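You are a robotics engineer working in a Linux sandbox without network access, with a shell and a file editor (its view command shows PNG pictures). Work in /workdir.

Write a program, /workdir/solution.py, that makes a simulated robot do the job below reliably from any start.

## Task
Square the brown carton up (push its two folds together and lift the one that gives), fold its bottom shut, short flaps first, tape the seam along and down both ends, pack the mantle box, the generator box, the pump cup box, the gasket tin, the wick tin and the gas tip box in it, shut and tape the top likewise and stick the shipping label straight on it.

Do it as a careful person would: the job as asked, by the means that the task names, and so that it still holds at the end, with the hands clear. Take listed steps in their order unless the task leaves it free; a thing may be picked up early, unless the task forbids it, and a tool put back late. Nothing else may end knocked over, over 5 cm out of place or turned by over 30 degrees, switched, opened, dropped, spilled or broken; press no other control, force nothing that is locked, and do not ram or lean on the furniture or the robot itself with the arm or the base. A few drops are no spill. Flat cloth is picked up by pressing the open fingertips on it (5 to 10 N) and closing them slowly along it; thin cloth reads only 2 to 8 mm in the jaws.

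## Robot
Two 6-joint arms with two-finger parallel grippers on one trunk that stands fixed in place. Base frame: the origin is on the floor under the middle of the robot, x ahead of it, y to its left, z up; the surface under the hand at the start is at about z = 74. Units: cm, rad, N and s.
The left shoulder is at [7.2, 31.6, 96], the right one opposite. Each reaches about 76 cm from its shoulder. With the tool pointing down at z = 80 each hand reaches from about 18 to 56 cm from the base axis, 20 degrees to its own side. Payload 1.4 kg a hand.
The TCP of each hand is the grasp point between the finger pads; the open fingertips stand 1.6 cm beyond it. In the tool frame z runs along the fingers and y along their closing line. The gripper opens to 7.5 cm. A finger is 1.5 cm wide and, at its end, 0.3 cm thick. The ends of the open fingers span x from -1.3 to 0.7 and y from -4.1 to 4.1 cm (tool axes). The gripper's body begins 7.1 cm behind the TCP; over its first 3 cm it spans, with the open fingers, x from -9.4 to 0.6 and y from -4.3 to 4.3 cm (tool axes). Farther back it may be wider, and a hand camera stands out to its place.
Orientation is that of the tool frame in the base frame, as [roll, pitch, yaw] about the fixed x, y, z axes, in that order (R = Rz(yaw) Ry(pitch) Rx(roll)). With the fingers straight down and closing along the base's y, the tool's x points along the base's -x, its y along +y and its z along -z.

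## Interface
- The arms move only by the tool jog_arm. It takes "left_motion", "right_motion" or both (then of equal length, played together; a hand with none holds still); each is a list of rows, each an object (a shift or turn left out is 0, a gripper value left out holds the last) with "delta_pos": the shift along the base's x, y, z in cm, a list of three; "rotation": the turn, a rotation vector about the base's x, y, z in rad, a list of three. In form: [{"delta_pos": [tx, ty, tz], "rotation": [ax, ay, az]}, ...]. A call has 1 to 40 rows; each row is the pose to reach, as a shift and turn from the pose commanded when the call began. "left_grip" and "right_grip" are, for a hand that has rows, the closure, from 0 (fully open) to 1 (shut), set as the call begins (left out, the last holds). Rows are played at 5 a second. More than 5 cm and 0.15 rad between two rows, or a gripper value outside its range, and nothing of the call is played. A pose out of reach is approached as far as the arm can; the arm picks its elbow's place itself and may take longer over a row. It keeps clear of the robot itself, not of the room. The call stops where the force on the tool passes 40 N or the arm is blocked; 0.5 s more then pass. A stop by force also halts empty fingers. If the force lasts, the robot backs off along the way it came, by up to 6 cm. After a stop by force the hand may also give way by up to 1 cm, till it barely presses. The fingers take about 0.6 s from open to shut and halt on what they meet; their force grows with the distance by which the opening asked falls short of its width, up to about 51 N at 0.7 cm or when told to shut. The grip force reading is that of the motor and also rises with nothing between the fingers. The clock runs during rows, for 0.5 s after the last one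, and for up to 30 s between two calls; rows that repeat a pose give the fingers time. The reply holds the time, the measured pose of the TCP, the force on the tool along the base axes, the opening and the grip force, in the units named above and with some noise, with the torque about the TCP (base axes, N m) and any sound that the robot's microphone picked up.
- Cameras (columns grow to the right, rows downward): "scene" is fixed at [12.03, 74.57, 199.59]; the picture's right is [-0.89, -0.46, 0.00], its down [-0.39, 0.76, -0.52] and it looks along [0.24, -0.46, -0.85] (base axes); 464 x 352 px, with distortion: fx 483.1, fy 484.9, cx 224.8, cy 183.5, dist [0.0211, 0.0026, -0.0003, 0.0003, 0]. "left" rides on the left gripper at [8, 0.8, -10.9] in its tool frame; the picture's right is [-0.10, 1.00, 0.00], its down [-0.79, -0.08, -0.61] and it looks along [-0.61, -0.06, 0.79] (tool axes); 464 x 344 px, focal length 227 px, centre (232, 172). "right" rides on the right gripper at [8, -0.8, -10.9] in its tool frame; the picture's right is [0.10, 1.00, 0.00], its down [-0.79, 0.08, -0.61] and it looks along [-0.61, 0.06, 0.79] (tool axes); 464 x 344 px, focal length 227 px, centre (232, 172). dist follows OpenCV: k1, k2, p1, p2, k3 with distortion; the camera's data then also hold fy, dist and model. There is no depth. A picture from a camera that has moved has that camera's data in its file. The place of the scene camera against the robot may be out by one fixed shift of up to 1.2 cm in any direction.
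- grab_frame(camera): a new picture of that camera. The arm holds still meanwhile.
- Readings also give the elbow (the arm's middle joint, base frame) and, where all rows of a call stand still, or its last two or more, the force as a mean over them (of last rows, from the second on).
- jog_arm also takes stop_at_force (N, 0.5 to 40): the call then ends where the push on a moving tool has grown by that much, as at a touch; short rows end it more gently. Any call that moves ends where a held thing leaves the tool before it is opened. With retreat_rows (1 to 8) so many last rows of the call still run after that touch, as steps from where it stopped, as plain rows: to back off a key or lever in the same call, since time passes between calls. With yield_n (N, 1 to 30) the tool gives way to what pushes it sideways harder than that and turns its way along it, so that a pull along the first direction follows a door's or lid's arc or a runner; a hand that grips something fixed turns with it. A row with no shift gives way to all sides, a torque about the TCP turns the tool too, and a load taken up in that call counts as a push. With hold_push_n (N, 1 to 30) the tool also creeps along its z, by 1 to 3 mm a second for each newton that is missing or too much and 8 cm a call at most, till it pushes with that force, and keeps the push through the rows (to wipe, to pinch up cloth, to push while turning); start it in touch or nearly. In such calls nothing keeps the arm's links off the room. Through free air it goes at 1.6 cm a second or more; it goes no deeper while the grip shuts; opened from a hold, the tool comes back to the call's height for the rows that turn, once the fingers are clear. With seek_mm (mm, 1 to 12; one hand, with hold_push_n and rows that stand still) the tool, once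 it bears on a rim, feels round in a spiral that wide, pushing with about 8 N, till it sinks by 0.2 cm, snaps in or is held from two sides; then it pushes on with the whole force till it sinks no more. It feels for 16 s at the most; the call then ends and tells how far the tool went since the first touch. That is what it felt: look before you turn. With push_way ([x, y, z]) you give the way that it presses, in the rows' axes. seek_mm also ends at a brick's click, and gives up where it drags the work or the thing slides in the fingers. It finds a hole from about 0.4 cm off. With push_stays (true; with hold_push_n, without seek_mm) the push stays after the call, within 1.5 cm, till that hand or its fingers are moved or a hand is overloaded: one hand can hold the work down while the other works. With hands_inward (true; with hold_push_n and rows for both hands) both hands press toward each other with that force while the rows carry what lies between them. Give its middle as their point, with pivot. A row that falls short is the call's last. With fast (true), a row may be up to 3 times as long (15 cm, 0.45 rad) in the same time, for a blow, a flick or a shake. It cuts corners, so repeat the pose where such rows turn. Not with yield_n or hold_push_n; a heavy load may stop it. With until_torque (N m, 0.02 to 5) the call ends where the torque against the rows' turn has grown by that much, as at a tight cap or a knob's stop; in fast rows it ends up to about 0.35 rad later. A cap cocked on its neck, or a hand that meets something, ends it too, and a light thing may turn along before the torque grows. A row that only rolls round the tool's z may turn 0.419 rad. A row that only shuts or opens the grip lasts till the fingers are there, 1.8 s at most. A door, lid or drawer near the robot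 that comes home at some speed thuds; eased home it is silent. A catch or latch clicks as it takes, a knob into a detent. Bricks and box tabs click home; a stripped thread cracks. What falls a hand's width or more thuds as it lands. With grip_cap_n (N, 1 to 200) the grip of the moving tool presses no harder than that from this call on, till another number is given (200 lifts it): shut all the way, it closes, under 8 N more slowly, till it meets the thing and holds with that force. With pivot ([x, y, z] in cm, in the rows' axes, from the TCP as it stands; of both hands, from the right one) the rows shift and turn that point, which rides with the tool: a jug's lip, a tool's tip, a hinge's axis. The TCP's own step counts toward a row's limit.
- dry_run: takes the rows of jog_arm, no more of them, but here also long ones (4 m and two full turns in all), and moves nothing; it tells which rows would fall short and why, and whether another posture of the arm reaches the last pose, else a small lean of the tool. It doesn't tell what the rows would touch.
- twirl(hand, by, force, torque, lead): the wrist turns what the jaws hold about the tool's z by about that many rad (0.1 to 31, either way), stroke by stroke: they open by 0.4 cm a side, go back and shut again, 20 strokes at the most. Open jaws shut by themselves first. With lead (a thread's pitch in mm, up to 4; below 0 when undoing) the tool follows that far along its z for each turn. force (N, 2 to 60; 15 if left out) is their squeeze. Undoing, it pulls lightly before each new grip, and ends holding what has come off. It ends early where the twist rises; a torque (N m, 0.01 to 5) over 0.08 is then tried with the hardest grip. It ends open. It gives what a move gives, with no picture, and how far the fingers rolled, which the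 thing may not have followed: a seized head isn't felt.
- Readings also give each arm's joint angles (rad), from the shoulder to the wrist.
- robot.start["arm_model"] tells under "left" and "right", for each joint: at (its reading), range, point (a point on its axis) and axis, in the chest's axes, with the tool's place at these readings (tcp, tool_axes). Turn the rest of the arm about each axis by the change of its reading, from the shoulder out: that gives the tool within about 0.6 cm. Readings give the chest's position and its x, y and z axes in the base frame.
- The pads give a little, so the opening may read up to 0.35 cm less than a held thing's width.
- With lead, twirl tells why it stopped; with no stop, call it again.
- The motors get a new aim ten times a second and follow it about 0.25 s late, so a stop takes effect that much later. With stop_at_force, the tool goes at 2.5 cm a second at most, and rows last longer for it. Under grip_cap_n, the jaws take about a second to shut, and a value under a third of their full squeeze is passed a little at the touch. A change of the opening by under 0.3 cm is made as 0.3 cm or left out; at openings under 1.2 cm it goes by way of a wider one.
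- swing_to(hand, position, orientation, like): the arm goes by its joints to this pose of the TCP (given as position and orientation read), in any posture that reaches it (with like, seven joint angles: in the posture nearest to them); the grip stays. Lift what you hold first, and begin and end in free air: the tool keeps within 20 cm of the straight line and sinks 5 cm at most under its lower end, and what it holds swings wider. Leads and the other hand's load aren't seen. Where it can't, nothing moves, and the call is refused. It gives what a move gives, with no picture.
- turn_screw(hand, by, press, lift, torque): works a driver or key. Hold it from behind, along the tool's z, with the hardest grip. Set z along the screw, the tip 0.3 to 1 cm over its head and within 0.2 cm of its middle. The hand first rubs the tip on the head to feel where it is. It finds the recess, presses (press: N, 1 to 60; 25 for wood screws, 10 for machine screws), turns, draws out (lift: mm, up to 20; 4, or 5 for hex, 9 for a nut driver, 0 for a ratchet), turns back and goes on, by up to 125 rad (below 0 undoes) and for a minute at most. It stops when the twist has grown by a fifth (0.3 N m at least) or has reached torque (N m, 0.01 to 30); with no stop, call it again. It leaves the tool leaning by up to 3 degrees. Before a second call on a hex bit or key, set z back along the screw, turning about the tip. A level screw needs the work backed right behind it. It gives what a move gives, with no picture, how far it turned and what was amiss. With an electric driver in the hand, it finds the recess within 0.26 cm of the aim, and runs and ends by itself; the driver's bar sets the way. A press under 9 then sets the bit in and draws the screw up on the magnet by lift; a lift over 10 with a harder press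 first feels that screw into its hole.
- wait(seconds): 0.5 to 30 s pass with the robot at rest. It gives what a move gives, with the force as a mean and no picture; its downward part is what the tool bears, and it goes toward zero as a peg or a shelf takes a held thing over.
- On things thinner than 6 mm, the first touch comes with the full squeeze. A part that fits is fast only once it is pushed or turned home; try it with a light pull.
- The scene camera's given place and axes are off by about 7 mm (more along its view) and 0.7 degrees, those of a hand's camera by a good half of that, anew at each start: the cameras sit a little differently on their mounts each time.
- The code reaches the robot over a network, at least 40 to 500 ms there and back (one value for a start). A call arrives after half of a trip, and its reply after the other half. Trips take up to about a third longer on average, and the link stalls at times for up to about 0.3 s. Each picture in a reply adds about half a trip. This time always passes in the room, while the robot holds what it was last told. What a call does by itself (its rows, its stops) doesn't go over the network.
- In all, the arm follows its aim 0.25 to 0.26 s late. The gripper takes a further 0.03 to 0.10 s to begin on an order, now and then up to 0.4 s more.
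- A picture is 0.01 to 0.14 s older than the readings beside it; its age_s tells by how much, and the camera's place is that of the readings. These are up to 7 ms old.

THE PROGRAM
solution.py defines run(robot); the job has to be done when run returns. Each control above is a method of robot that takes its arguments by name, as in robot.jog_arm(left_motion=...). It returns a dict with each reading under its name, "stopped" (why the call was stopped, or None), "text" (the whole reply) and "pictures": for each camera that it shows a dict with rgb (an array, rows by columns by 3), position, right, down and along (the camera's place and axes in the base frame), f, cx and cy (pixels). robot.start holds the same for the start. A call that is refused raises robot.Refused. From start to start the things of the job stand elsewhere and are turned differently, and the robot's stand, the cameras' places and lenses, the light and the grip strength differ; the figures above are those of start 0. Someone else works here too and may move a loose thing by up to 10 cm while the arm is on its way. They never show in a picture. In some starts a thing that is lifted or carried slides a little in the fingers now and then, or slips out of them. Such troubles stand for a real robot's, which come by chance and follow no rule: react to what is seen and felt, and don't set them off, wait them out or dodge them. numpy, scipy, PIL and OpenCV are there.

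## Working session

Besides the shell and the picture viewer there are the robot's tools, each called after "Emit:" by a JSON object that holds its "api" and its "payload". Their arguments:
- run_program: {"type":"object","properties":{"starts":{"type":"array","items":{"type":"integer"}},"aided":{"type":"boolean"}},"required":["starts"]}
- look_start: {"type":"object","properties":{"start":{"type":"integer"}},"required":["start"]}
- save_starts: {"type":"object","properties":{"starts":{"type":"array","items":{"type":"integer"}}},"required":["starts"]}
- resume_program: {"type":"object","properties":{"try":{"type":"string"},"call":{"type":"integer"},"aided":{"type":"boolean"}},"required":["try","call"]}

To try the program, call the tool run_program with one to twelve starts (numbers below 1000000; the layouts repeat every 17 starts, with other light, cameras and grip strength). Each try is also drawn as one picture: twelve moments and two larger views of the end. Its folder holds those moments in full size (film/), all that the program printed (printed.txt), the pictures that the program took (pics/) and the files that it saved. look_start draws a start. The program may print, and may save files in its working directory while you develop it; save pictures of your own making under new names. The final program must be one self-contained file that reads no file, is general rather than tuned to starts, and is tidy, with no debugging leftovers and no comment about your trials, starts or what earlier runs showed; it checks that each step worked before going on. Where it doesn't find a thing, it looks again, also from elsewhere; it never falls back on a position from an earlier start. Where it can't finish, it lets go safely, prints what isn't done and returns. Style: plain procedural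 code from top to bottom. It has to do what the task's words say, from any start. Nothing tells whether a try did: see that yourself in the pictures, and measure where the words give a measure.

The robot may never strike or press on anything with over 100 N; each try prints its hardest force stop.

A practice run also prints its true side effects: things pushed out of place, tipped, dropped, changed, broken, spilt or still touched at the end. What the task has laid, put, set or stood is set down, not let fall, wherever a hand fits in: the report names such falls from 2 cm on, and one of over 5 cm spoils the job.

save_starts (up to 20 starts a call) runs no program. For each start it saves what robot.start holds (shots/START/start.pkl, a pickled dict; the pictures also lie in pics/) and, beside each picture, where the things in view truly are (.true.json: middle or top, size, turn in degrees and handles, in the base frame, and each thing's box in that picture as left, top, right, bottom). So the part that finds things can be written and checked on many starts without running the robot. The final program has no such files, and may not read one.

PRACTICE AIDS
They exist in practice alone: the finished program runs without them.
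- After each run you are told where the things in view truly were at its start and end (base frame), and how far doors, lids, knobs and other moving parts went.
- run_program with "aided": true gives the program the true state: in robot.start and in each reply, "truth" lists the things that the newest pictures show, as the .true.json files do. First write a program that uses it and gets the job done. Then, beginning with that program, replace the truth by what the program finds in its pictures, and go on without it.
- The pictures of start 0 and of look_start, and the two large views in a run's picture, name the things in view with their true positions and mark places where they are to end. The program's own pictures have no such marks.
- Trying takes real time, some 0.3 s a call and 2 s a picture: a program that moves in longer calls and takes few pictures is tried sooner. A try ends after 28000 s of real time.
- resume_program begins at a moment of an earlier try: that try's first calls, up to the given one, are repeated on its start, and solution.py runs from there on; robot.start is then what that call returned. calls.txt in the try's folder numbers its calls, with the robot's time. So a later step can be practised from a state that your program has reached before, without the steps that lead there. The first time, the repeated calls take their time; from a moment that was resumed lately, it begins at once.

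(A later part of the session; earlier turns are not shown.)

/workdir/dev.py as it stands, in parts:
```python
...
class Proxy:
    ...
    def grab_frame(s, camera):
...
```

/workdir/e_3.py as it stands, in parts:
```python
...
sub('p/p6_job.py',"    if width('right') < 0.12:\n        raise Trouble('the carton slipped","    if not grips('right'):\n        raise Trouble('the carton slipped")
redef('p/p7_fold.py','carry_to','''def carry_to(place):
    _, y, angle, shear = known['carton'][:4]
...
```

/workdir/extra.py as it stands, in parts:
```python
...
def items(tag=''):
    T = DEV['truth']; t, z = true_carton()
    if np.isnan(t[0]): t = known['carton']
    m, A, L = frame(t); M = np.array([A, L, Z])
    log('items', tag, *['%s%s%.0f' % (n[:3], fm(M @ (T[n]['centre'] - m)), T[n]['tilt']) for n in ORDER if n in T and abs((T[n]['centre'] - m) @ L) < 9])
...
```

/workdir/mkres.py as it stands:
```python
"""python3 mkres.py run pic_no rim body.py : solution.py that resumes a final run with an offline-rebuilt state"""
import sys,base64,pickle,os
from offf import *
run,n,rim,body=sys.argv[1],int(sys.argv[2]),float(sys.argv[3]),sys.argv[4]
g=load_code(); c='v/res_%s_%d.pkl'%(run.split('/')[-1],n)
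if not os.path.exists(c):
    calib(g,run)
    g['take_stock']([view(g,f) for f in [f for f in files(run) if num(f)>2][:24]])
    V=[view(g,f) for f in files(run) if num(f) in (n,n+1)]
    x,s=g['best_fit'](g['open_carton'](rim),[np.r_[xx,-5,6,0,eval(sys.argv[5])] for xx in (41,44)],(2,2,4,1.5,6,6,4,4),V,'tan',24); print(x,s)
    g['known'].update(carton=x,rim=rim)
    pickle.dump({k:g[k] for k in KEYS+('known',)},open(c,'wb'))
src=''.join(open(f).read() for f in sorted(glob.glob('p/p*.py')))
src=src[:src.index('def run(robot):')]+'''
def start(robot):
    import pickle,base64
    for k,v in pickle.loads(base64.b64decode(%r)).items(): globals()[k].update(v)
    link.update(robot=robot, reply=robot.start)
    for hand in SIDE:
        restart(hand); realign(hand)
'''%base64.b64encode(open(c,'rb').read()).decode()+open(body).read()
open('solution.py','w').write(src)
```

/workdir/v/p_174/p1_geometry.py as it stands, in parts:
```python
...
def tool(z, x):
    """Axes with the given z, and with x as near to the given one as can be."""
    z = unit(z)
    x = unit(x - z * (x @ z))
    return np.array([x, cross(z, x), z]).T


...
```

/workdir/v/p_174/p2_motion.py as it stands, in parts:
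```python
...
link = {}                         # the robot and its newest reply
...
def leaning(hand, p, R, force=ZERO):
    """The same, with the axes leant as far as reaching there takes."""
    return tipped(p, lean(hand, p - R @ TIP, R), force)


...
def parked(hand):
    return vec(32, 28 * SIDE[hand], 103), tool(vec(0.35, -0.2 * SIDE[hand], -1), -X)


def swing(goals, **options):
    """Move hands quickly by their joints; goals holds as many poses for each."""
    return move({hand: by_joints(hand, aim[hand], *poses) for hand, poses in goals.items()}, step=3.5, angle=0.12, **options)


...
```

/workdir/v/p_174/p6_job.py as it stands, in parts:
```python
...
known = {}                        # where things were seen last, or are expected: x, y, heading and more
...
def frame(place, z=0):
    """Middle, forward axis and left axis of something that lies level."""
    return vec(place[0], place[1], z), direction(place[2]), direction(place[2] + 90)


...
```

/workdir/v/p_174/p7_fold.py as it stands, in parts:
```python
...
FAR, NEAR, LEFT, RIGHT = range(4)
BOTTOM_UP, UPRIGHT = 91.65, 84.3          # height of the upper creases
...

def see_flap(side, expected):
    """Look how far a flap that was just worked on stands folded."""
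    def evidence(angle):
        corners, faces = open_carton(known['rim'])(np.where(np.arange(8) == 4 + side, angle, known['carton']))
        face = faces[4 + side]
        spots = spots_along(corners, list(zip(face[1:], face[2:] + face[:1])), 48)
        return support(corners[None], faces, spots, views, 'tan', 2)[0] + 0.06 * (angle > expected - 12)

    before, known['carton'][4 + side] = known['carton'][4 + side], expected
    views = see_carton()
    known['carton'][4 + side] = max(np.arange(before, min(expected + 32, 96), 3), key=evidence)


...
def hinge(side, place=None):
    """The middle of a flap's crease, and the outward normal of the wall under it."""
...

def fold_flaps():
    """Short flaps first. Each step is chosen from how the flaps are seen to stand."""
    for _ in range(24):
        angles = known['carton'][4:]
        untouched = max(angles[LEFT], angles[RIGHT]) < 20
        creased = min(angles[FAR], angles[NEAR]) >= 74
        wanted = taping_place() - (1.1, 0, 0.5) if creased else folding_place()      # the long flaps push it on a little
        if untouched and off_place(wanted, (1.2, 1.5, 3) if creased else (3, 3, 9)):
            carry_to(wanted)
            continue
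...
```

```bash
cd /workdir && cat p/p1_geometry.py p/p2_motion.py
```

```text
"""Set up a flat carton, tape its bottom, pack the order, tape its top and label it.

Lengths are in cm, forces in N, angles in degrees (joint angles in rad). A pose is a point and a matrix whose
columns are the tool's axes; a waypoint is a pose, optionally with the force that the hand is to exert there.
"""
import itertools
import math
import re

import cv2
import numpy as np

X, Y, Z = np.eye(3)
ZERO = np.zeros(3)
SIDE = {'left': 1.0, 'right': -1.0}
TABLE = 74.0
BOARD = 75.2                      # top of the two boards
HALF_LENGTH, HALF_WIDTH = 11.0, 7.5      # inside of the carton
FLAP, CARD = 7.5, 0.35


class Trouble(Exception):
    """A step did not work."""


class Slipped(Trouble):
    """The tape gun has left the fingers."""


# ---------------------------------------------------------------- geometry

def vec(*values):
    return np.array(values, float)


def unit(v):
    return v / np.linalg.norm(v)


def level(v):
    return v * (1, 1, 0)


def sin(degrees):
    return math.sin(math.radians(degrees))


def cos(degrees):
    return math.cos(math.radians(degrees))


def cross(a, b):
    return vec(a[1] * b[2] - a[2] * b[1], a[2] * b[0] - a[0] * b[2], a[0] * b[1] - a[1] * b[0])


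def rotation(vector):
    return cv2.Rodrigues(np.asarray(vector, float))[0]


def turn(axis, degrees):
    return rotation(unit(axis) * math.radians(degrees))


def between(A, B):
    """Rotation vector that takes the axes A to the axes B."""
    return cv2.Rodrigues(B @ A.T)[0].ravel()


def tool(z, x):
    """Axes with the given z, and with x as near to the given one as can be."""
    z = unit(z)
    x = unit(x - z * (x @ z))
    return np.array([x, cross(z, x), z]).T


def tilted(toward, degrees):
    """Straight down, leant toward a level direction."""
    return toward * sin(degrees) - Z * cos(degrees)


def direction(degrees):
    return vec(cos(degrees), sin(degrees), 0)


def heading(v):
    return math.degrees(math.atan2(v[1], v[0]))


def wrapped(angle, period=360):
    return (angle + period / 2) % period - period / 2


# ---------------------------------------------------------------- the arms

LOW = vec(-2.58, -1.536, 0.27, -1.536, 0.035, -2.06)
HIGH = vec(3.02, 2.06, 3.054, 1.536, 3.107, 2.06)
UPPER_ARM, FOREARM, FOREARM_ANGLE = 26.4, math.hypot(24.5, 6), math.atan2(6, 24.5)
FLANGE = np.array([-Z, Y, X]).T
STIFFNESS = vec(80, 80, 80, 10, 10, 10)                      # of the motors, N m / rad
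FRICTION = vec(4.5, 13, 9, 5, 5, 7) / 1000                   # lag that it causes, rad
FLEX = np.radians([0.06, 0.06, 0.05, 0.25, 0.75, 0.65])      # give behind the encoders, rad / N m
PLAY = np.radians([0, 0.06, 0.02, 0.16, 0.15, 0.06])
LINK_WEIGHTS = vec(14.4, 9.6, 4.6, 3.9, 7.4)
HAND_CORNERS = np.array([[x, side * y, z] for side in (1, -1)
                         for x, y, z in ((10, 2.7, -10), (-9.4, 4.3, -7.1), (0.6, 4.3, -7.1), (-4.4, 0, -14))])

joint_error = {hand: np.zeros(6) for hand in SIDE}           # true angle less its reading, found by calibrate()
base_error = {hand: ZERO for hand in SIDE}                   # shift of the whole arm, likewise
mount_error = {hand: np.zeros(6) for hand in SIDE}           # shift and turn of the hand's camera, likewise


def shoulder(hand):
    return vec(6, 30 * SIDE[hand], 96) + base_error[hand]


def outward(hand, p):
    return unit(level(p - shoulder(hand)))


def forward(hand, q):
    """TCP, tool axes, and a point on and the axis of each joint."""
    s = SIDE[hand]
    chain = [(shoulder(hand), -s * Z, q[0]), (2 * X, Y, q[1]), (UPPER_ARM * Z, Y, q[2] - math.pi / 2),
             (vec(24.5, 0, 6), Y, q[3]), (7.4 * X, s * Z, q[4] - math.pi / 2), (ZERO, -s * X, q[5])]
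    p, R, points, axes = ZERO, np.eye(3), [], []
    for offset, axis, angle in chain:
        p = p + R @ offset
        points.append(p)
        axes.append(R @ axis)
        R = R @ rotation(axis * angle)
    return p + R @ vec(16.63, 0, -4.4), R @ FLANGE, np.array(points), np.array(axes)


def inverse(hand, p, R):
    """Joint angles for a pose; the elbow's goes on below its limit where the pose is too far."""
    s = SIDE[hand]
    d = p - 16.63 * R[:, 2] - 4.4 * R[:, 0] - shoulder(hand)
    swing = math.atan2(d[1], d[0])
    M = rotation(-swing * Z) @ R @ FLANGE.T
    pitch = math.atan2(-M[2, 0], M[0, 0])
    r, z = math.hypot(d[0], d[1]) - 2 - 7.4 * math.cos(pitch), d[2] + 7.4 * math.sin(pitch)
    c = (r * r + z * z - UPPER_ARM ** 2 - FOREARM ** 2) / (2 * UPPER_ARM * FOREARM)
    bend = math.acos(max(c, -1)) if c < 1 else 3 * (1 - c)
    lift = math.atan2(r, z) - math.atan2(FOREARM * math.sin(bend), UPPER_ARM + FOREARM * math.cos(bend))
    elbow = bend + FOREARM_ANGLE
    return vec(-s * swing, lift, elbow, wrapped(pitch - lift - elbow + math.pi / 2, 2 * math.pi),
               math.pi / 2 + s * math.asin(min(1, max(-1, M[1, 0]))), -s * math.atan2(-M[1, 2], M[1, 1]))


def jacobian(hand, q):
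    """Joint torques per unit of force (N) and torque (N m) at the TCP."""
    p, _, points, axes = forward(hand, q)
    return np.hstack([np.cross(axes, p - points) / 100, axes])


def own_weight(hand, q):
    """Joint torques from the arm's weight."""
    p, R, points, axes = forward(hand, q)
    centres = np.vstack([(points[1:4] + points[2:5]) / 2, points[4], p + R @ vec(-3.5, 0, -10)])
    moments = (centres - points[:, None]) * (np.triu(np.ones((6, 5)), -1) * LINK_WEIGHTS)[..., None]
    return (axes * np.cross(moments.sum(1), -Z)).sum(1) / 100


def give(torques):
    return FLEX * torques + PLAY * np.tanh(torques / 0.05)


def stand_room(hand, q):
    """How far the camera and the wrist stay off the robot's stand and the upper arm, beyond what the controller insists on."""
    p, R, points, _ = forward(hand, q)
    camera, upper_arm = p + R @ vec(8, 0, -10.9), unit(points[2] - points[1])
    along = np.clip((camera - points[1]) @ upper_arm, 0, UPPER_ARM)
    parts = np.vstack([camera, points[3:5]]) - base_error[hand]
    return min(np.linalg.norm(camera - points[1] - along * upper_arm) - np.interp(along, (5, 8), (7.6, 6.7)),
               *(np.hypot(np.maximum(parts[:, 0] - 14.7, 0), np.maximum(parts[:, 2] - 85, 0)) - (4.3, 6.3, 5.4)))


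def margin(hand, p, R, *_):
    """How far a pose stays inside the joints' ranges and off the robot's stand, in rad or tens of cm."""
    q = inverse(hand, p, R)
    read = q - joint_error[hand]
    joints = np.minimum(np.minimum(q, read) - LOW, HIGH - np.maximum(q, read))
    joints[2] *= 0.25 if joints[2] > 0 else 1
    return min(joints.min(), stand_room(hand, read) / 10)


def lean(hand, p, R, wanted=0.09):
    """The axes R, leant away from the shoulder by as little as it takes to reach p."""
    axis, options = cross(outward(hand, p), Z), []
    for angle in range(0, 62, 2):
        room = margin(hand, p, turn(axis, angle) @ R)
        options.append((min(room, wanted) - 0.0015 * angle, angle))
        if room > wanted:
            break
    return turn(axis, max(options)[1]) @ R




# ---------------------------------------------------------------- moving

OPEN = 7.5
MOST_LAG = 7.0                    # farther behind its command than this, an arm soon counts as blocked
TIP = vec(-0.3, 0, 1.55)          # end of the shut fingers, in the tool's axes
link = {}                         # the robot and its newest reply
heard = []                        # sounds that the robot has reported
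command, aim = {}, {}             # per hand: the pose last commanded, and the true waypoint that it was to bring about
lag, bias = {}, {}                # per hand: joint angles added to commands against friction and what else is missed
load = {hand: (0, ZERO, ZERO) for hand in SIDE}              # weight held, its centre, and the point that does the pushing
borne = {hand: 0.0 for hand in SIDE}                         # as much of that weight as the hand has taken up


def readings(hand):
    return np.delete(link['reply'][hand + '_joint angles'], 2)


def width(hand):
    return link['reply'][hand + '_gripper_width']


def grips(hand):
    return width(hand) > 0.12 and link['reply'][hand + '_gripper_force'] > 5


def torques(hand, q, R, force):
    """What the joints give to exert a force and bear the load."""
    _, centre, tip = load[hand]
    weight = borne[hand] * Z
    return jacobian(hand, q) @ np.r_[force + weight, (cross(R @ centre, weight) + cross(R @ tip, force)) / 100]


def strain(hand):
    """Joint torques as the motors' lag behind their command shows them."""
    behind = inverse(hand, *command[hand]) - readings(hand)
    return STIFFNESS * (behind - np.clip(behind, -0.7 * FRICTION, 0.7 * FRICTION))


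def pose(hand):
    """Where the hand truly is."""
    q = readings(hand)
    return forward(hand, q + joint_error[hand] + give(own_weight(hand, q) - strain(hand)))[:2]


def restart(hand):
    """Take the hand's present pose as its command, as the robot does after a stop."""
    command[hand] = forward(hand, readings(hand))[:2]
    aim[hand] = pose(hand) + (ZERO,)
    lag[hand], bias[hand], borne[hand] = np.zeros(6), np.zeros(6), 0.0


def blend(a, b, part):
    """The pose or waypoint that lies a part of the way from a to b."""
    return (a[0] + part * (b[0] - a[0]), rotation(part * between(a[1], b[1])) @ a[1],
            *[f + part * (g - f) for f, g in zip(a[2:], b[2:])])


def divide(start, goals, shift, angle):
    """Steps from start through the goals (each a pose or waypoint per hand), none longer than given."""
    steps = []
    for goal in goals:
        count = math.ceil(max(1e-6, *[max(np.linalg.norm(b[0] - a[0]) / shift, np.linalg.norm(between(a[1], b[1])) / angle,
                                          *[np.linalg.norm(g - f) / 1.8 for f, g in zip(a[2:], b[2:])])
                                      for a, b in ((start[hand], goal[hand]) for hand in goal)]))
        steps += [{hand: blend(start[hand], goal[hand], k / count) for hand in goal} for k in range(1, count + 1)]
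        start = goal
    return steps


def command_for(hand, waypoint):
    """The pose to command next so that the soft arm truly comes to the waypoint."""
    p, R, force = waypoint
    q = inverse(hand, p, R)
    lag[hand] = np.clip(lag[hand] + 4 * (q - inverse(hand, *aim[hand][:2])), -FRICTION, FRICTION)
    borne[hand] += np.clip(load[hand][0] - borne[hand], -0.7, 0.7)
    aim[hand] = waypoint
    given = torques(hand, q, R, force)
    given *= MOST_LAG / max(MOST_LAG, 100 * np.linalg.norm(jacobian(hand, q)[:, :3].T @ (given / STIFFNESS)))
    q = q - joint_error[hand] - give(own_weight(hand, q) - given) + given / STIFFNESS + lag[hand] + bias[hand]
    return forward(hand, np.clip(q, LOW + 0.005, HIGH - 0.005))[:2]


def realign(hand):
    """Make the robot's command the one on record again."""
    p, R = command[hand]
    angles = [math.atan2(R[2, 1], R[2, 2]), -math.asin(R[2, 0]), math.atan2(R[1, 0], R[0, 0])]
    try:
        link['reply'] = link['robot'].swing_to(hand=hand, position=(p - base_error[hand]).tolist(), orientation=angles,
                                               like=list(link['reply'][hand + '_joint angles']))
    except link['robot'].Refused:
        restart(hand)
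    if link['reply']['stopped']:
        restart(hand)


def play(poses, jaws, options):
    """Have the robot go through the poses. Tells whether it got to their end, or nearly."""
    hands, missed = list(poses[0]), 0
    while poses and missed < 2.5:
        poses = divide(command, poses, 4.8, 0.145)
        call = dict(options, **{hand + '_grip': float(1 - opening / OPEN) for hand, opening in jaws.items()})
        for hand in hands:
            p, R = command[hand]
            call[hand + '_motion'] = [{'delta_pos': (one[hand][0] - p).tolist(), 'rotation': between(R, one[hand][1]).tolist()}
                                      for one in poses[:40]]
        reply = link['reply'] = link['robot'].jog_arm(**call)
        heard.extend(re.findall(r'\w+', reply['text'].partition('heard:')[2].partition('\n')[0]))
        if reply['stopped']:
            for hand in SIDE:
                restart(hand)
            return False
        shorts = re.findall(r'(\w+) hand out of reach.*?row (\d+): .*?short by ([\d.]+) cm', reply['text'])
        played = min([len(poses), 40] + [int(row) for _, row, _ in shorts])
        command.update(poses[played - 1])
        poses = poses[played:]
        for hand, _, distance in shorts:
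            if hand in jaws and float(distance) == 0:          # jaws that open under strain leave the hand where it stands
                command[hand] = forward(hand, readings(hand))[:2]
                missed += 0.1
            else:
                missed += 0.2 + float(distance)
    for hand in hands if missed > 0.15 else ():
        if missed >= 2.5:
            restart(hand)
        realign(hand)
    return missed < 2.5


def move(paths, step=2.6, angle=0.08, jaws=None, hold=0, **options):
    """Take one hand or both through as many waypoints each. Tells whether they got through without a stop."""
    goals = [{hand: (*w, ZERO)[:3] for hand, w in zip(paths, ways)} for ways in zip(*paths.values())]
    steps = divide(aim, goals, step, angle)
    if min(margin(hand, *w) for one in steps for hand, w in one.items()) < -0.15:
        raise Trouble('a pose is out of reach')
    poses = [{hand: command_for(hand, w) for hand, w in one.items()} for one in steps + steps[-1:] * hold]
    return play(poses, jaws or {}, options)


def go(hand, *waypoints, jaws=None, **options):
    return move({hand: waypoints}, jaws=None if jaws is None else {hand: jaws}, **options)


def grip(hand, opening, hold=3, **options):
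    return go(hand, aim[hand], jaws=opening, hold=hold, **options)


def settle(hand, tolerance=0.12):
    """In free air, correct what the hand has fallen short of its aim."""
    for _ in range(2):
        p, R = pose(hand)
        if np.linalg.norm(p - aim[hand][0]) < tolerance:
            return
        miss = inverse(hand, *aim[hand][:2]) - inverse(hand, p, R)
        push = np.where(np.abs(miss) > 0.002, np.sign(miss) * FRICTION, lag[hand])
        bias[hand] = bias[hand] + np.where(push * lag[hand] > 0, miss, 0)
        lag[hand] = push
        go(hand, aim[hand], hold=1)


def tipped(p, R, force=ZERO):
    """The waypoint that puts the fingertips, or the middle between them, at p."""
    return p - R @ TIP, R, force


def leaning(hand, p, R, force=ZERO):
    """The same, with the axes leant as far as reaching there takes."""
    return tipped(p, lean(hand, p - R @ TIP, R), force)


def over(hand, p, R, height):
    """A reachable pose that lies so far back from p."""
    p = p - height * unit(R[:, 2] - Z) - 0.3 * max(0, height - 4) * outward(hand, p) * (np.linalg.norm(level(p - shoulder(hand))) > 42)
    return p, lean(hand, p, R, 0.07)


def both(*stages, **options):
    """Move both hands; each stage is a function that gives a hand's waypoint."""
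    return move({hand: [stage(hand) for stage in stages] for hand in SIDE}, **options)


def by_joints(hand, *poses, count=6):
    """Waypoints from the first of the poses through the others, evenly spaced in the joints."""
    angles = [inverse(hand, *one[:2]) for one in poses]
    return [forward(hand, a + (b - a) * k / count)[:2] for a, b in zip(angles, angles[1:]) for k in range(1, count + 1)]


def parked(hand):
    return vec(32, 28 * SIDE[hand], 103), tool(vec(0.35, -0.2 * SIDE[hand], -1), -X)


def swing(goals, **options):
    """Move hands quickly by their joints; goals holds as many poses for each."""
    return move({hand: by_joints(hand, aim[hand], *poses) for hand, poses in goals.items()}, step=3.5, angle=0.12, **options)


def withdraw(hand):
    """Let go, rise and park."""
    p, R, _ = aim[hand]
    high = level(p) + max(p[2], 102) * Z
    go(hand, (p, R), jaws=min(OPEN, width(hand) + 2), hold=3)
    go(hand, (high, lean(hand, high, R)))
    swing({hand: [parked(hand)]}, jaws={hand: OPEN})
```

```bash
cd /workdir && cat p/p4_fit.py p/p5_things.py; ls runs | tail -30; sed -n 305,345p runs/175_start402/calls.txt | cut -c1-150
```

```text
# ---------------------------------------------------------------- finding things

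HUES = {'tan': (57, 24, 0.16), 'red': (5, 24, 0.25), 'blue': (-125, 45, 0.13), 'green': (135, 35, 0.14),
        'yellow': (81, 11, 0.55), 'orange': (60, 20, 0.62)}          # hue, its tolerance, least saturation


def ramp(values, middle, span):
    return np.clip((values - middle) / span + 0.5, 0, 1)


def tones(view):
    return np.log(cv2.GaussianBlur(view['rgb'].astype(np.float32), (0, 0), 0.7) + 8)


def balance(views):
    """Take each camera's colour cast from the greys that fill most of its pictures."""
    for hand in SIDE:
        chroma = -np.diff(np.vstack([tones(view)[view['free'] > 0][::11] for view in views if view['hand'] == hand]))
        for radius in (0.25, 0.15, 0.1, 0.08, 0.08):
            white[hand] = np.median(chroma[np.linalg.norm(chroma - white[hand], axis=1) < radius], axis=0)


def colour_map(view, colour):
    """How well each pixel has the colour, from 0 to 1."""
    if view.get('map for') != colour:
        tone = tones(view)
        a, b = np.moveaxis(-np.diff(tone) - white[view['hand']].astype(np.float32), 2, 0)
        saturation = np.hypot(a, b)
        if colour in HUES:
            hue, tolerance, least = HUES[colour]
            off = np.abs(wrapped(np.degrees(np.arctan2(b, a)) - hue))
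            likeness = ramp(saturation, least, 0.6 * least) * ramp(-off, -tolerance, 0.6 * tolerance)
        else:
            wood = tone[..., 1][colour_map(view, 'tan') * view['free'] > 0.5]
            light = tone[..., 1] - (np.percentile(wood, 65) if len(wood) > 500 else np.median(tone[..., 1]))
            shade = {'white': ramp(light, 0.22, 0.15), 'black': ramp(-light, 0.4, 0.3), 'plain': 1}[colour]
            likeness = ramp(-saturation, -0.16, 0.1) * shade
        view['map'], view['map for'] = likeness, colour
    return view['map']


def edge_maps(view, colour, blur):
    """The slope of the colour's map, and the strength of any edges by twice their direction."""
    if 'edges' not in view:
        tone = tones(view)
        planes = np.dstack([tone.mean(2), -1.5 * np.diff(tone)])
        dx, dy = (cv2.Sobel(planes, -1, i, 1 - i, scale=1 / 8) for i in (1, 0))
        doubled = np.dstack([(dx * dx - dy * dy).sum(2), 2 * (dx * dy).sum(2)])
        size = np.linalg.norm(doubled, axis=2, keepdims=True) ** 0.5
        view['edges'] = doubled / (size + 0.01) / (size + 0.07)
    if view.get('maps for') != (colour, blur):
        slopes = [cv2.Sobel(colour_map(view, colour), -1, i, 1 - i, scale=1 / 8) for i in (1, 0)]
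        maps = np.dstack(slopes + [0.35 * view['edges']]) * view['free'][..., None]
        view['maps'], view['maps for'] = cv2.GaussianBlur(maps, (0, 0), blur) * np.float32(2.5 * math.hypot(blur, 1)), (colour, blur)
    return view['maps']


def covered(rays, corners, faces, before=1e6):
    """Which rays meet one of the faces before so many of their lengths; all as seen from the camera."""
    hidden = np.zeros(len(rays), bool)
    for face in faces:
        v = corners[face]
        sides = np.cross(v, np.roll(v, -1, 0))
        normal = sides.sum(0)
        depth = normal @ v[0]
        hidden |= (rays @ sides.T * depth > 0).all(1) & (abs(depth) < before * np.abs(rays @ normal) + 1e-9)
    return hidden


def spots_along(corners, edges, count):
    """About so many points on the edges: for each its two corners, and how far it lies from the first to the second."""
    lengths = [np.linalg.norm(corners[i] - corners[j]) for i, j in edges]
    spots = [(i, j, (k + 0.5) / n) for (i, j), length in zip(edges, lengths)
             for n in [math.ceil(count * length / sum(lengths))] for k in range(n)]
    return [np.array(column) for column in zip(*spots)]


def support(shapes, faces, spots, views, colour, blur):
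    """How well the views bear out the edges of each of some like shapes, which is about 1 at best."""
    first, second, part = spots
    along = shapes[:, second] - shapes[:, first]
    points = shapes[:, first] + along * part[:, None]
    scores, count = np.zeros(len(shapes)), len(part) / 8
    for view in views:
        place = view['camera'][0]
        rays, corners = points[0] - place, shapes[0] - place
        seen = (sample(view['free'], project(view['camera'], points[:1]))[0] > 0) & ~covered(rays, corners, faces, 0.985)
        if seen.sum() < 5:
            continue
        across = np.cross(along[0, seen], rays[seen])
        across *= 0.008 * np.linalg.norm(rays[seen], axis=1, keepdims=True) / np.linalg.norm(across, axis=1, keepdims=True)
        inward = 1.0 * covered(rays[seen] + across, corners, faces) - covered(rays[seen] - across, corners, faces)
        pixels = project(view['camera'], points[:, seen])
        tangent = project(view['camera'], points[:, seen] + 0.01 * along[:, seen]) - pixels
        dx, dy = np.moveaxis(tangent / (np.linalg.norm(tangent, axis=2, keepdims=True) + 1e-9), 2, 0)
        maps = np.moveaxis(sample(edge_maps(view, colour, blur), pixels), 2, 0)
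        scores += (inward * (maps[0] * dy - maps[1] * dx) + maps[2] * (dy * dy - dx * dx) - 2 * maps[3] * dx * dy).sum(1) / 2
        count += seen.sum()
    return scores / count


def fit(model, x, spread, views, colour, rounds=16):
    """Fit a model, which maps parameters to corners and faces, to the views. Gives the parameters and their support."""
    x, scatter, random = np.array(x, float), np.diag(np.square(spread)), np.random.default_rng(0)
    prior = x.copy()
    corners, faces = model(x)
    spots = spots_along(corners, sorted({tuple(sorted(pair)) for face in faces for pair in zip(face, face[1:] + face[:1])}), 220)
    for blur in np.repeat([5, 3, 1.7, 0.8], rounds // 4):
        tries = np.vstack([x, random.multivariate_normal(x, scatter, 50 + 25 * len(x))])
        scores = support(np.array([model(one)[0] for one in tries]), faces, spots, views, colour, blur)
        scores -= 0.004 * (((tries - prior) / spread) ** 2).sum(1)
        best = tries[np.argsort(-scores)[:len(tries) // 10]]
        scatter = 0.3 * scatter + 0.7 * (best - x).T @ (best - x) / len(best)
        x = best.mean(0)
    return x, scores.max()


def best_fit(model, starts, spread, views, colour, rounds=16):
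    return max((fit(model, x, spread, views, colour, rounds) for x in starts), key=lambda found: found[1])


def prism(outline, low, high):
    """Corners and faces of an upright solid."""
    n = len(outline)
    sides = [[k, (k + 1) % n, n + (k + 1) % n, n + k] for k in range(n)]
    return np.vstack([outline + high * Z, outline + low * Z]), [list(range(n))] + (sides if low < high else [])


def rectangle(length, breadth):
    return np.array([[1, 1, 0], [-1, 1, 0], [-1, -1, 0], [1, -1, 0]]) * vec(length, breadth, 0) / 2


def circle(diameter):
    return np.array([[cos(angle), sin(angle), 0] for angle in range(0, 360, 24)]) * diameter / 2


def joined(*solids):
    starts = np.cumsum([0] + [len(corners) for corners, _ in solids])
    return (np.vstack([corners for corners, _ in solids]),
            [[start + k for k in face] for start, (_, faces) in zip(starts, solids) for face in faces])


def placed(solid):
    """The model of a rigid thing, whose parameters are its x, y, heading and, if given, a change of height."""
    return lambda x: (solid[0] @ turn(Z, x[2]).T + vec(x[0], x[1], sum(x[3:])), solid[1])


CELL = 0.4
GRID = np.dstack(np.meshgrid(np.arange(14, 90, CELL), np.arange(-76, 76, CELL), [0], indexing='ij'))


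def overhead(views, colour, height):
    """How well each cell of the grid has the colour, supposing that it lies at the height."""
    total, weight = 0, 0.05
    points = GRID + height * Z
    for view in views:
        pixels, sight = project(view['camera'], points), view['camera'][0] - points
        steep = sample(view['free'], pixels) * (sight[..., 2] / np.linalg.norm(sight, axis=2)) ** 4
        total, weight = total + steep * sample(colour_map(view, colour), pixels), weight + steep
    return (total / weight).astype(np.float32)


def likeliest(plan, outline, headings, allowed=1, rim=1.6):
    """Where and how turned an outline or a solid covers most of a plan, and least around it: x, y and heading."""
    corners, faces = outline if isinstance(outline, tuple) else prism(outline, 0, 0)
    reach = math.ceil((np.linalg.norm(level(corners), axis=1).max() + rim) / CELL) + 2
    best = []
    for angle in headings:
        inner = np.zeros((2 * reach + 1,) * 2, np.uint8)
        cells = (corners @ turn(Z, angle).T)[:, 1::-1] / CELL + reach
        for face in faces:
            cv2.fillPoly(inner, [cells[face].round().astype(np.int32)], 1)
        around = (cv2.distanceTransform(1 - inner, cv2.DIST_L2, 3) < rim / CELL) & (inner == 0)
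        response = cv2.filter2D(plan, -1, inner / inner.sum() - around / around.sum(), borderType=cv2.BORDER_CONSTANT) * allowed
        best.append((*GRID.reshape(-1, 3)[response.argmax(), :2], angle, response.max()))
    return np.array(max(best, key=lambda one: one[3]))


# ---------------------------------------------------------------- the things of the job

ORDER = {'mantle box': ('red', 7, 5, 3), 'generator box': ('blue', 9, 2.6, 2.4), 'pump cup box': ('green', 5, 4, 2.8),
         'gasket tin': ('yellow', 5, 5, 2.4), 'wick tin': ('black', 4.2, 4.2, 3.2), 'gas tip box': ('white', 4.2, 3.6, 2.6)}
ORDER_BOARD, TOOL_BOARD, FLAT, LABEL = rectangle(21, 32), rectangle(35, 30), rectangle(25.1, 37), rectangle(11.4, 7.6)
FEEDER_TOP, GUN_MIDDLE = 82.7, 78.1

# The gun's red handle and hub as it lies, from its roller. The flat carton's short panel lies along its +y.
GUN = joined(prism(rectangle(12.6, 2.15) + vec(-22.85, 3.08, 0), 76.7, 79.5), prism(circle(7.3) + vec(-10.5, 5.86, 0), 80.45, 80.45))
FLAT_CARTON = joined(prism(rectangle(25.1, 21.75) - 7.625 * Y, 75.2, 75.2), prism(rectangle(24.8, 14.7) + 11.15 * Y, 74.9, 74.9))


def within(centre, radius):
    return np.linalg.norm(GRID[..., :2] - centre[:2], axis=2) < radius


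def inside(outline, place, margin=0, points=GRID):
    """Which of the points lie over a rectangle, with a margin."""
    return (np.abs((level(points) - vec(place[0], place[1], 0)) @ turn(Z, place[2])) <= outline.max(0) + margin).all(-1)


def least_score(name):
    return 0.13 if ORDER[name][0] == 'black' else 0.2


def fit_item(name, views, guess):
    colour, length, breadth, height = ORDER[name]
    solid = prism(circle(length) if 'tin' in name else rectangle(length, breadth), BOARD + height * (colour == 'white'), BOARD + height)
    starts = [np.r_[guess[:2], guess[2] + quarter, 0] for quarter in (0, 90)[:1 + (0 < length - breadth < 1.5)]]
    return best_fit(placed(solid), starts, [0.6, 0.6, 8, 0.15], views, colour)


def find_item(name, views, allowed):
    colour, length, breadth, height = ORDER[name]
    outline, headings = (circle(length), [0]) if 'tin' in name else (rectangle(length, breadth), range(0, 180, 15))
    return fit_item(name, views, likeliest(overhead(views, colour, BOARD + height - 0.5), outline, headings, allowed))


def find_gun(views, allowed):
    guess = likeliest(overhead(views, 'red', 80), GUN, range(-60, 61, 6), allowed)
    return fit(placed(GUN), guess[:3], [0.8, 0.8, 3], views, 'red')


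def find_label(views, allowed):
    guess = likeliest(overhead(views, 'white', FEEDER_TOP), LABEL, range(-45, 46, 9), allowed)
    return fit(placed(prism(LABEL, FEEDER_TOP, FEEDER_TOP)), np.r_[guess[:3], 0], [0.7, 0.7, 5, 0.2], views, 'white')


def find_board(outline, views, allowed, headings):
    guess = likeliest(overhead(views, 'tan', BOARD), outline, headings, allowed, rim=2.5)
    return fit(placed(prism(outline, TABLE, BOARD)), guess[:3], [1, 1, 3], views, 'tan')


def find_flat(views, allowed):
    guess = likeliest(overhead(views, 'tan', 75) * allowed, FLAT, range(-90, 90, 4), rim=2.5)
    return best_fit(placed(FLAT_CARTON), [guess[:3], guess[:3] + (0, 0, 180)], [0.8, 0.8, 2.5], views, 'tan')


def sheet_foot(views):
    """How near the instruction sheet comes."""
    sheet = cv2.erode(overhead(views, 'white', TABLE), np.ones((3, 15))) > 0.5
    return GRID[..., 0][sheet & (np.abs(GRID[..., 1]) < 18) & (GRID[..., 0] > 60)].min(initial=80) - CELL


def lying_carton(x):
    """The model of the squared carton on its long wall: that wall's x, y and heading, and the shear."""
    floor = placed(prism(rectangle(25.1, 22.6), TABLE, TABLE))(x[:3])[0]
    rise = 15.6 * (Z * cos(x[3]) + direction(x[2] + 90) * sin(x[3]))
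    return np.vstack([floor + rise, floor]), [[0, 1, 2, 3], [4, 5, 6, 7], [0, 1, 5, 4], [2, 3, 7, 6]]


def open_carton(rim, shut=False):
    """The model of a standing carton: its x, y, heading and shear, and how far its far, near, left and right flaps are folded."""
    def model(x):
        ahead, left = direction(x[2]), direction(x[2] + 90 + x[3])
        corners, faces = prism(vec(x[0], x[1], 0) + rectangle(22.6, 15.6)[:, :2] @ (ahead, left), TABLE, rim)
        flaps = []
        for (i, j), angle, drop in zip(((3, 0), (1, 2), (0, 1), (2, 3)), x[4:], (CARD, CARD, 0, 0)):
            along = unit(corners[j] - corners[i])
            inward = cross(Z, along)
            a, b = corners[[i, j]] + 0.15 * inward - drop * Z + np.outer((0.3 + drop, -0.3 - drop), along)
            reach = FLAP * (Z * cos(angle) + inward * sin(angle))
            flaps.append((np.array([a, b, b + reach, a + reach]), [[0, 1, 2, 3]]))
        return joined((corners, faces[1:]), *flaps[2 * shut:])
    return model
165_start306
165_start307
165_start308
165_start309
165_start310
165_start311
166_start311
167_start310
168_start309
169_start308
170_start307
171_start306
172_start312
172_start313
172_start314
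172_start315
172_start316
173_start316
174_start316
175_start401
175_start402
175_start403
175_start404
175_start405
175_start406
175_start407
175_start408
175_start409
176_start402
177_start402
305 787.7 s grab_frame
306 787.8 s grab_frame
307 791.9 s jog_arm
308 793.9 s jog_arm
309 799.7 s jog_arm
310 802.7 s jog_arm
311 806.3 s jog_arm
312 806.3 s grab_frame
313 806.4 s grab_frame
314 810.5 s jog_arm
315 811.8 s jog_arm
316 814.1 s jog_arm
317 815.3 s jog_arm
318 817.6 s jog_arm
319 819.0 s jog_arm
320 821.0 s jog_arm
321 822.6 s jog_arm
322 824.0 s jog_arm
323 825.7 s jog_arm
324 827.5 s jog_arm
325 830.5 s jog_arm
326 831.8 s jog_arm
327 835.4 s jog_arm
328 835.4 s grab_frame
329 835.5 s grab_frame
330 839.6 s jog_arm
331 840.8 s jog_arm
332 843.1 s jog_arm
333 844.3 s jog_arm
334 846.5 s jog_arm
335 847.8 s jog_arm
336 849.8 s jog_arm
337 851.9 s jog_arm
338 853.3 s jog_arm
339 855.0 s jog_arm
340 856.8 s jog_arm
341 859.8 s jog_arm
342 861.4 s jog_arm
343 865.0 s jog_arm
344 865.0 s grab_frame
345 865.1 s grab_frame
```

```bash
cd /workdir && cat runs/176_start402/printed.txt | cut -c1-220 | head -30; echo; cat runs/177_start402/printed.txt | cut -c1-220 | head -30; ls runs/175_start402/pics | grep png | sed -n 1,400p | tail -75 | head -30 | tr '\n' ' '; cat seq.py; cat offf.py
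```

```text
Traceback (most recent call last):
  File "solution.py", line 2179, in <genexpr>
    s=' '.join('%s(%.1f %.1f %.1f)'%(k[:4],(mid(t)-m)@a,(mid(t)-m)@l,mid(t)[2]) for k,t in new.items() if k in ORDER or k=='brown carton')
                                            ~~~^^^
  File "solution.py", line 2177, in mid
    def mid(t): return np.array(next(v for k,v in t.items() if k.startswith('middle')))
                                ~~~~^^^^^^^^^^^^^^^^^^^^^^^^^^^^^^^^^^^^^^^^^^^^^^^^^^
StopIteration

The above exception was the direct cause of the following exception:

Traceback (most recent call last):
  File "solution.py", line 2186, in run
    tell('0'); print(T.get('brown carton left top flap'))
    ~~~~^^^^^
  File "solution.py", line 2179, in tell
    s=' '.join('%s(%.1f %.1f %.1f)'%(k[:4],(mid(t)-m)@a,(mid(t)-m)@l,mid(t)[2]) for k,t in new.items() if k in ORDER or k=='brown carton')
RuntimeError: generator raised StopIteration

0 brow(0.1 7.6 79.2 t90) brow(-8.4 0.0 86.6 t0) wick(0.1 3.3 79.0 t5)
w5.2 brow(0.1 7.6 79.2 t90) brow(-8.4 0.0 86.6 t0) mant(-3.0 2.2 76.2 t5) pump(-0.7 -2.5 78.3 t4) wick(0.1 3.3 79.0 t5)
w5.2 brow(0.1 7.6 79.2 t90) brow(-7.4 0.0 84.7 t0) mant(-3.0 2.2 76.2 t5) pump(-0.7 -2.5 78.3 t4) wick(0.1 3.3 79.0 t5)
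w6.4 brow(0.3 7.6 79.2 t90) brow(-7.1 -0.0 84.5 t0) wick(0.4 3.4 79.0 t5)
w6.4 brow(0.3 7.6 79.2 t90) brow(-7.6 -0.1 81.9 t0)
w4.4 brow(-0.2 7.6 79.2 t90) brow(-8.4 0.0 81.8 t0)
w4.4 brow(-0.2 7.6 79.2 t90) brow(-9.1 0.0 81.0 t0)
w3.5 brow(-0.1 7.6 79.2 t90) brow(-9.3 0.0 80.7 t0)
w4.6 brow(-0.1 7.6 79.2 t90) brow(-8.8 -0.0 81.1 t0)
w5.6 brow(-0.3 7.6 79.2 t90) brow(-8.5 0.0 81.7 t0)
w6.6 brow(-0.3 7.6 79.2 t90) brow(-8.1 0.1 82.7 t0)
w7.5 brow(-0.3 7.6 79.2 t90) brow(-7.9 0.1 84.5 t0) mant(-3.6 2.1 76.2 t5) pump(-1.2 -2.7 78.3 t4) wick(-1.2 3.2 79.1 t5)
w7.5 brow(-0.3 7.6 79.2 t90) brow(-7.9 0.1 84.5 t0) mant(-3.6 2.1 76.2 t5) pump(-1.2 -2.7 78.3 t4) wick(-1.2 3.2 79.1 t5)
087_left.png 088_right.png 097_left.png 098_right.png 106_left.png 107_right.png 115_left.png 116_right.png 133_left.png 134_right.png 151_left.png 152_right.png 161_left.png 162_right.png 170_left.png 171_right.png 178_left.png 179_right.png 181_right.png 183_right.png 190_right.png 200_right.png 224_left.png 225_right.png 227_left.png 236_left.png 237_right.png 247_left.png 248_right.png 251_left.png import glob,sys,cv2,numpy as np
out,r,a,b,side=sys.argv[1],sys.argv[2],int(sys.argv[3]),int(sys.argv[4]),sys.argv[5]
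fs=[f for f in sorted(glob.glob(r+'/pics/*.png'),key=lambda f:int(f.split('/')[-1].split('_')[0])) if a<=int(f.split('/')[-1].split('_')[0])<=b and f.split('_')[-1][0] in side]
ims=[]
for f in fs:
    im=cv2.resize(cv2.imread(f)[:240,52:412],None,fx=0.65,fy=0.65); cv2.putText(im,f.split('/')[-1][:5],(3,150),0,0.45,(0,255,255),1); ims.append(im)
while len(ims)%8: ims.append(np.zeros_like(ims[0]))
cv2.imwrite(out,np.vstack([np.hstack(ims[i:i+8]) for i in range(0,len(ims),8)])); print(len(fs))
"""offline access to a final (log-free) run"""
import glob,json,os,pickle,cv2,numpy as np
np.set_printoptions(precision=1,suppress=True,linewidth=170)
def load_code(path=None):
    g={}; exec(open(path).read() if path else ''.join(open(f).read() for f in sorted(glob.glob('/workdir/p/p*.py'))),g); return g
def files(run): return sorted(glob.glob(run+'/pics/*_[lr]*.json'),key=lambda f:int(f.split('/')[-1].split('_')[0]))
def num(f): return int(f.split('/')[-1].split('_')[0])
def view(g,f):
    hand='left' if 'left' in f.split('/')[-1] else 'right'
    return g['make_view'](hand,dict(json.load(open(f)),rgb=cv2.imread(f[:-4]+'png')[...,::-1].copy()))
KEYS=('joint_error','base_error','mount_error','white')
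def calib(g,run):
    c='/workdir/v/calf_%s.pkl'%run.split('/')[-1]
    if not os.path.exists(c):
        for h in g['SIDE']:
            g['joint_error'][h]=np.zeros(6); g['mount_error'][h]=np.zeros(6); g['base_error'][h]=np.zeros(3); g['white'][h]=np.zeros(2); g['command'][h]=(np.zeros(3),np.eye(3))
        fs=[f for f in files(run) if num(f)>2][:2*len(g['SURVEY'])]
        V=[view(g,f) for f in fs]; keep=g['pose']; g['pose']=lambda h:(); g['calibrate'](V); g['pose']=keep; g['balance'](V)
        pickle.dump({k:g[k] for k in KEYS},open(c,'wb'))
    for k,v in pickle.load(open(c,'rb')).items(): g[k].update(v)
```

```bash
cd /workdir && python3 - <<'E'
s=open('p/p7_fold.py').read()
s=s.replace("""    known['carton'][4 + side] = max(np.arange(before, min(expected + 32, 96), 3), key=evidence)
""","""    most = 150 if expected > 80 and known['rim'] == UPRIGHT else min(expected + 32, 96)
    known['carton'][4 + side] = max(np.arange(min(before, 66), most, 3), key=evidence)
""")
s=s.replace('''def fold_flaps():
''','''def free_flap(side):
    """Where an item holds a creased flap down in the carton, rake it toward the middle."""
    for reach in (8.2, 9.2):
        if known['carton'][4 + side] < 112:
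            return
        (crease, out), R = hinge(side), tool(-Z, -frame(known['carton'])[1])
        way = [leaning('right', crease - inward * out + up * Z, R) for inward, up in ((4, 11), (4, -4.3), (reach, -4.3), (reach - 0.5, 11))]
        swing({'right': way[:1], 'left': [parked('left')]}, jaws={'right': 5.5})
        go('right', *way[1:], step=0.8)
        see_flap(side, 88)


def fold_flaps():
''')
s=s.replace("""                see_flap(side, expected)
                break
""","""                see_flap(side, expected)
                free_flap(side)
                break
""")
open('p/p7_fold.py','w').write(s)
E
cat > b2.py <<'E'

def tell(tag):
    new={}
    for c in ('right','scene'):
        for t in link['robot'].grab_frame(camera=c)['truth']: new[t['name']]=t
    m,a,l=frame(known['carton'])
    s=' '.join('%s(%.1f %.1f %.1f t%d)'%(k[:4],(np.array(t['centre'])-m)@a,(np.array(t['centre'])-m)@l,t['centre'][2],t.get('tilt',0)) for k,t in sorted(new.items()) if k in ('mantle box','wick tin','pump cup box','gasket tin','brown carton','brown carton left top flap'))
    print(tag,s,known['carton'].round(1))

def run(robot):
    start(robot)
    global go
    tell('0')
    see_flap(NEAR,88); tell('seen')
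    plain=go
    def go(*a,**k):
        r=plain(*a,**k); tell('go %s'%r); return r
    free_flap(NEAR); tell('freed')
    go=plain
    fold_flaps(); tell('folded')
E
python3 mkres.py runs/175_start402 376 84.3 b2.py "(66,136,0,0)"; ls v/res_175*
```

```text
[ 41.7  -4.6   6.7   1.6  63.5 137.3   2.5  -0.1] 0.24383277156682878
v/res_175_start402_359.pkl
v/res_175_start402_376.pkl
```

Emit:
{"api": "resume_program", "payload": {"try": "175_start402", "call": 329, "aided": true}}

```text
start 402: the program ran to its end; ended at 965 s after 68 calls; force stops 0; side effects: none; picture: runs/178_start402/film.png
truly, at the start (base frame, cm): brown carton middle [39.3, 12.0, 74.2], turned -90.0 degrees; mantle box middle [55.1, 34.8, 76.7], turned -161.0 degrees; brown carton inside top [34.9, 12.0, 81.8], turned -90.0 degrees; generator box middle [46.9, 54.6, 76.4], turned -161.0 degrees; pump cup box middle [45.3, 31.0, 76.6], turned -157.0 degrees; gasket tin middle [51.8, 44.7, 76.4], turned -161.0 degrees; wick tin middle [41.5, 40.8, 76.8], turned -157.0 degrees; gas tip box middle [36.6, 50.7, 76.5], turned -156.0 degrees; shipping label middle [47.4, -41.4, 82.7], turned -89.0 degrees; brown carton back bottom flap middle [30.3, -3.0, 75.1], turned to 0.0 degrees (shut 90.0, open 0.0); brown carton front bottom flap middle [30.4, 12.0, 74.2], turned to 0.0 degrees (shut 90.0, open 0.0); brown carton left bottom flap middle [30.9, 15.5, 74.8], turned to 0.0 degrees (shut 90.0, open 0.0); brown carton back wall middle [39.2, -3.0, 75.1], turned to 178.0 degrees (shut 90.0, open 0.0); brown carton left wall middle [39.4, 15.5, 74.8], turned to 2.0 degrees (shut 90.0, open 0.0); brown carton back top flap middle [48.1, -3.1, 75.1], turned to 0.0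 degrees (shut 90.0, open 0.0); brown carton front top flap middle [48.2, 11.9, 74.2], turned to 0.0 degrees (shut 90.0, open 0.0)
truly, at the end (base frame, cm): brown carton middle [42.0, 2.5, 79.3], turned 10.0 degrees; shipping label middle [47.4, -41.4, 82.7], turned -89.0 degrees; brown carton front top flap middle [42.4, -0.3, 86.9], turned to 47.2 degrees (shut 90.0, open 0.0); brown carton back top flap middle [44.1, -9.9, 86.9], turned to 46.8 degrees (shut 90.0, open 0.0); brown carton left top flap middle [34.9, -6.6, 81.2], turned to 135.7 degrees (shut 90.0, open 0.0); brown carton back wall middle [44.6, -12.7, 79.2], turned to 89.9 degrees (shut 90.0, open 0.0); brown carton right top flap middle [50.5, -3.8, 84.1], turned to 86.9 degrees (shut 90.0, open 0.0); brown carton left wall middle [32.2, -7.0, 79.3], turned to 90.1 degrees (shut 90.0, open 0.0); red tape gun middle [46.8, -26.1, 78.1], turned 2.0 degrees; packing tool board middle [47.7, -32.9, 74.6], turned -89.0 degrees; label feeder middle [50.0, -41.4, 78.9], turned -89.0 degrees
truly, parts that move: brown carton back bottom flap turns from 90 (shut) to 0 (open) degrees: 0 at the start, 0 to 0 on the way, 0 at the end; brown carton front bottom flap turns from 90 (shut) to 0 (open) degrees: 0 at the start, 0 to 89.9 on the way, 89.9 at the end; brown carton left bottom flap turns from 90 (shut) to 0 (open) degrees: 0 at the start, 0 to 89.7 on the way, 89.7 at the end; brown carton back wall turns from 90 (shut) to 0 (open) degrees: 178 at the start, 89.9 to 178 on the way, 89.9 at the end; brown carton left wall turns from 90 (shut) to 0 (open) degrees: 2 at the start, 2 to 90.1 on the way, 90.1 at the end; brown carton back top flap turns from 90 (shut) to 0 (open) degrees: 0 at the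 start, 0 to 90.3 on the way, 46.8 at the end; brown carton front top flap turns from 90 (shut) to 0 (open) degrees: 0 at the start, 0 to 90.3 on the way, 47.2 at the end; brown carton left top flap turns from 90 (shut) to 0 (open) degrees: 46.2 at the start, 46.2 to 162.5 on the way, 135.7 at the end
0 brow(0.2 7.6 79.2 t90) brow(-8.5 -0.3 80.9 t0) mant(0.4 2.2 76.0 t2) wick(-4.7 3.4 76.8 t88) [ 4.170e+01 -4.600e+00  6.700e+00  1.600e+00  6.350e+01  1.373e+02
  2.500e+00 -1.000e-01]
seen brow(0.2 7.6 79.2 t90) brow(-8.7 -0.0 80.9 t0) gask(6.4 2.5 75.9 t0) mant(0.3 2.1 76.0 t2) wick(-4.7 3.5 76.8 t88) [ 41.9  -4.6   8.7   0.8  64.1 138.    3.3  -1. ]
go True brow(1.2 7.5 79.2 t90) brow(-7.6 -0.3 80.9 t0) gask(7.5 2.6 75.9 t0) mant(1.4 2.0 76.0 t3) pump(0.7 -2.9 78.3 t4) wick(-3.7 3.2 76.8 t87) [ 41.9  -4.6   8.7   0.8  64.1 138.    3.3  -1. ]
go True brow(1.9 7.9 79.2 t90) brow(-6.9 0.2 80.9 t0) gask(8.2 3.0 75.9 t0) mant(2.1 2.4 76.0 t3) pump(1.2 -2.4 78.3 t4) wick(-3.0 3.8 76.9 t87) [ 42.9  -4.8  10.    0.7  60.1 135.    3.1  -2. ]
freed brow(0.4 7.8 79.2 t90) brow(-8.4 0.1 80.9 t0) gask(6.7 2.8 75.9 t0) mant(0.6 2.3 76.0 t3) wick(-4.4 3.7 76.9 t87) [ 44.3  -4.5  10.    1.4  54.7 135.    3.1  -2.3]
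folded brow(0.2 7.8 79.3 t90) brow(-8.3 -0.1 81.2 t0) [ 43.   -5.2   9.3   0.7  84.5 131.1  47.5  44.5]
```

```bash
cd /workdir && python3 - <<'E'
s=open('p/p7_fold.py').read()
a=s.index('def free_flap'); b=s.index('def fold_flaps')
s=s[:a]+'''def free_flap(side):
    """Where an item holds a creased flap down in the carton, rake it out of the way that the flap's edge has to take."""
    for extra in (0, 0.8):
        if known['carton'][4 + side] < 112:
            return
        (crease, out), R = hinge(side), tool(-Z, -frame(known['carton'])[1])
        way = [leaning('right', crease - inward * out + up * Z, R)
               for inward, up in ((3.2, 11), (3.2, 0), (3.2, -5.9), (5.8 + extra, -5.9), (7.2 + extra, -3.8), (7.8, 0), (7.8, 11))]
        swing({'right': way[:1], 'left': [parked('left')]}, jaws={'right': 5.5})
        go('right', *way[1:], step=0.8)
        see_flap(side, 88)


'''+s[b:]
open('p/p7_fold.py','w').write(s)
E
sed -i 's/known\[.carton.\].round(1))/known["carton"].round(1).tolist())/' b2.py
python3 mkres.py runs/175_start402 376 84.3 b2.py "(66,136,0,0)"
```

```text
(no output)
```

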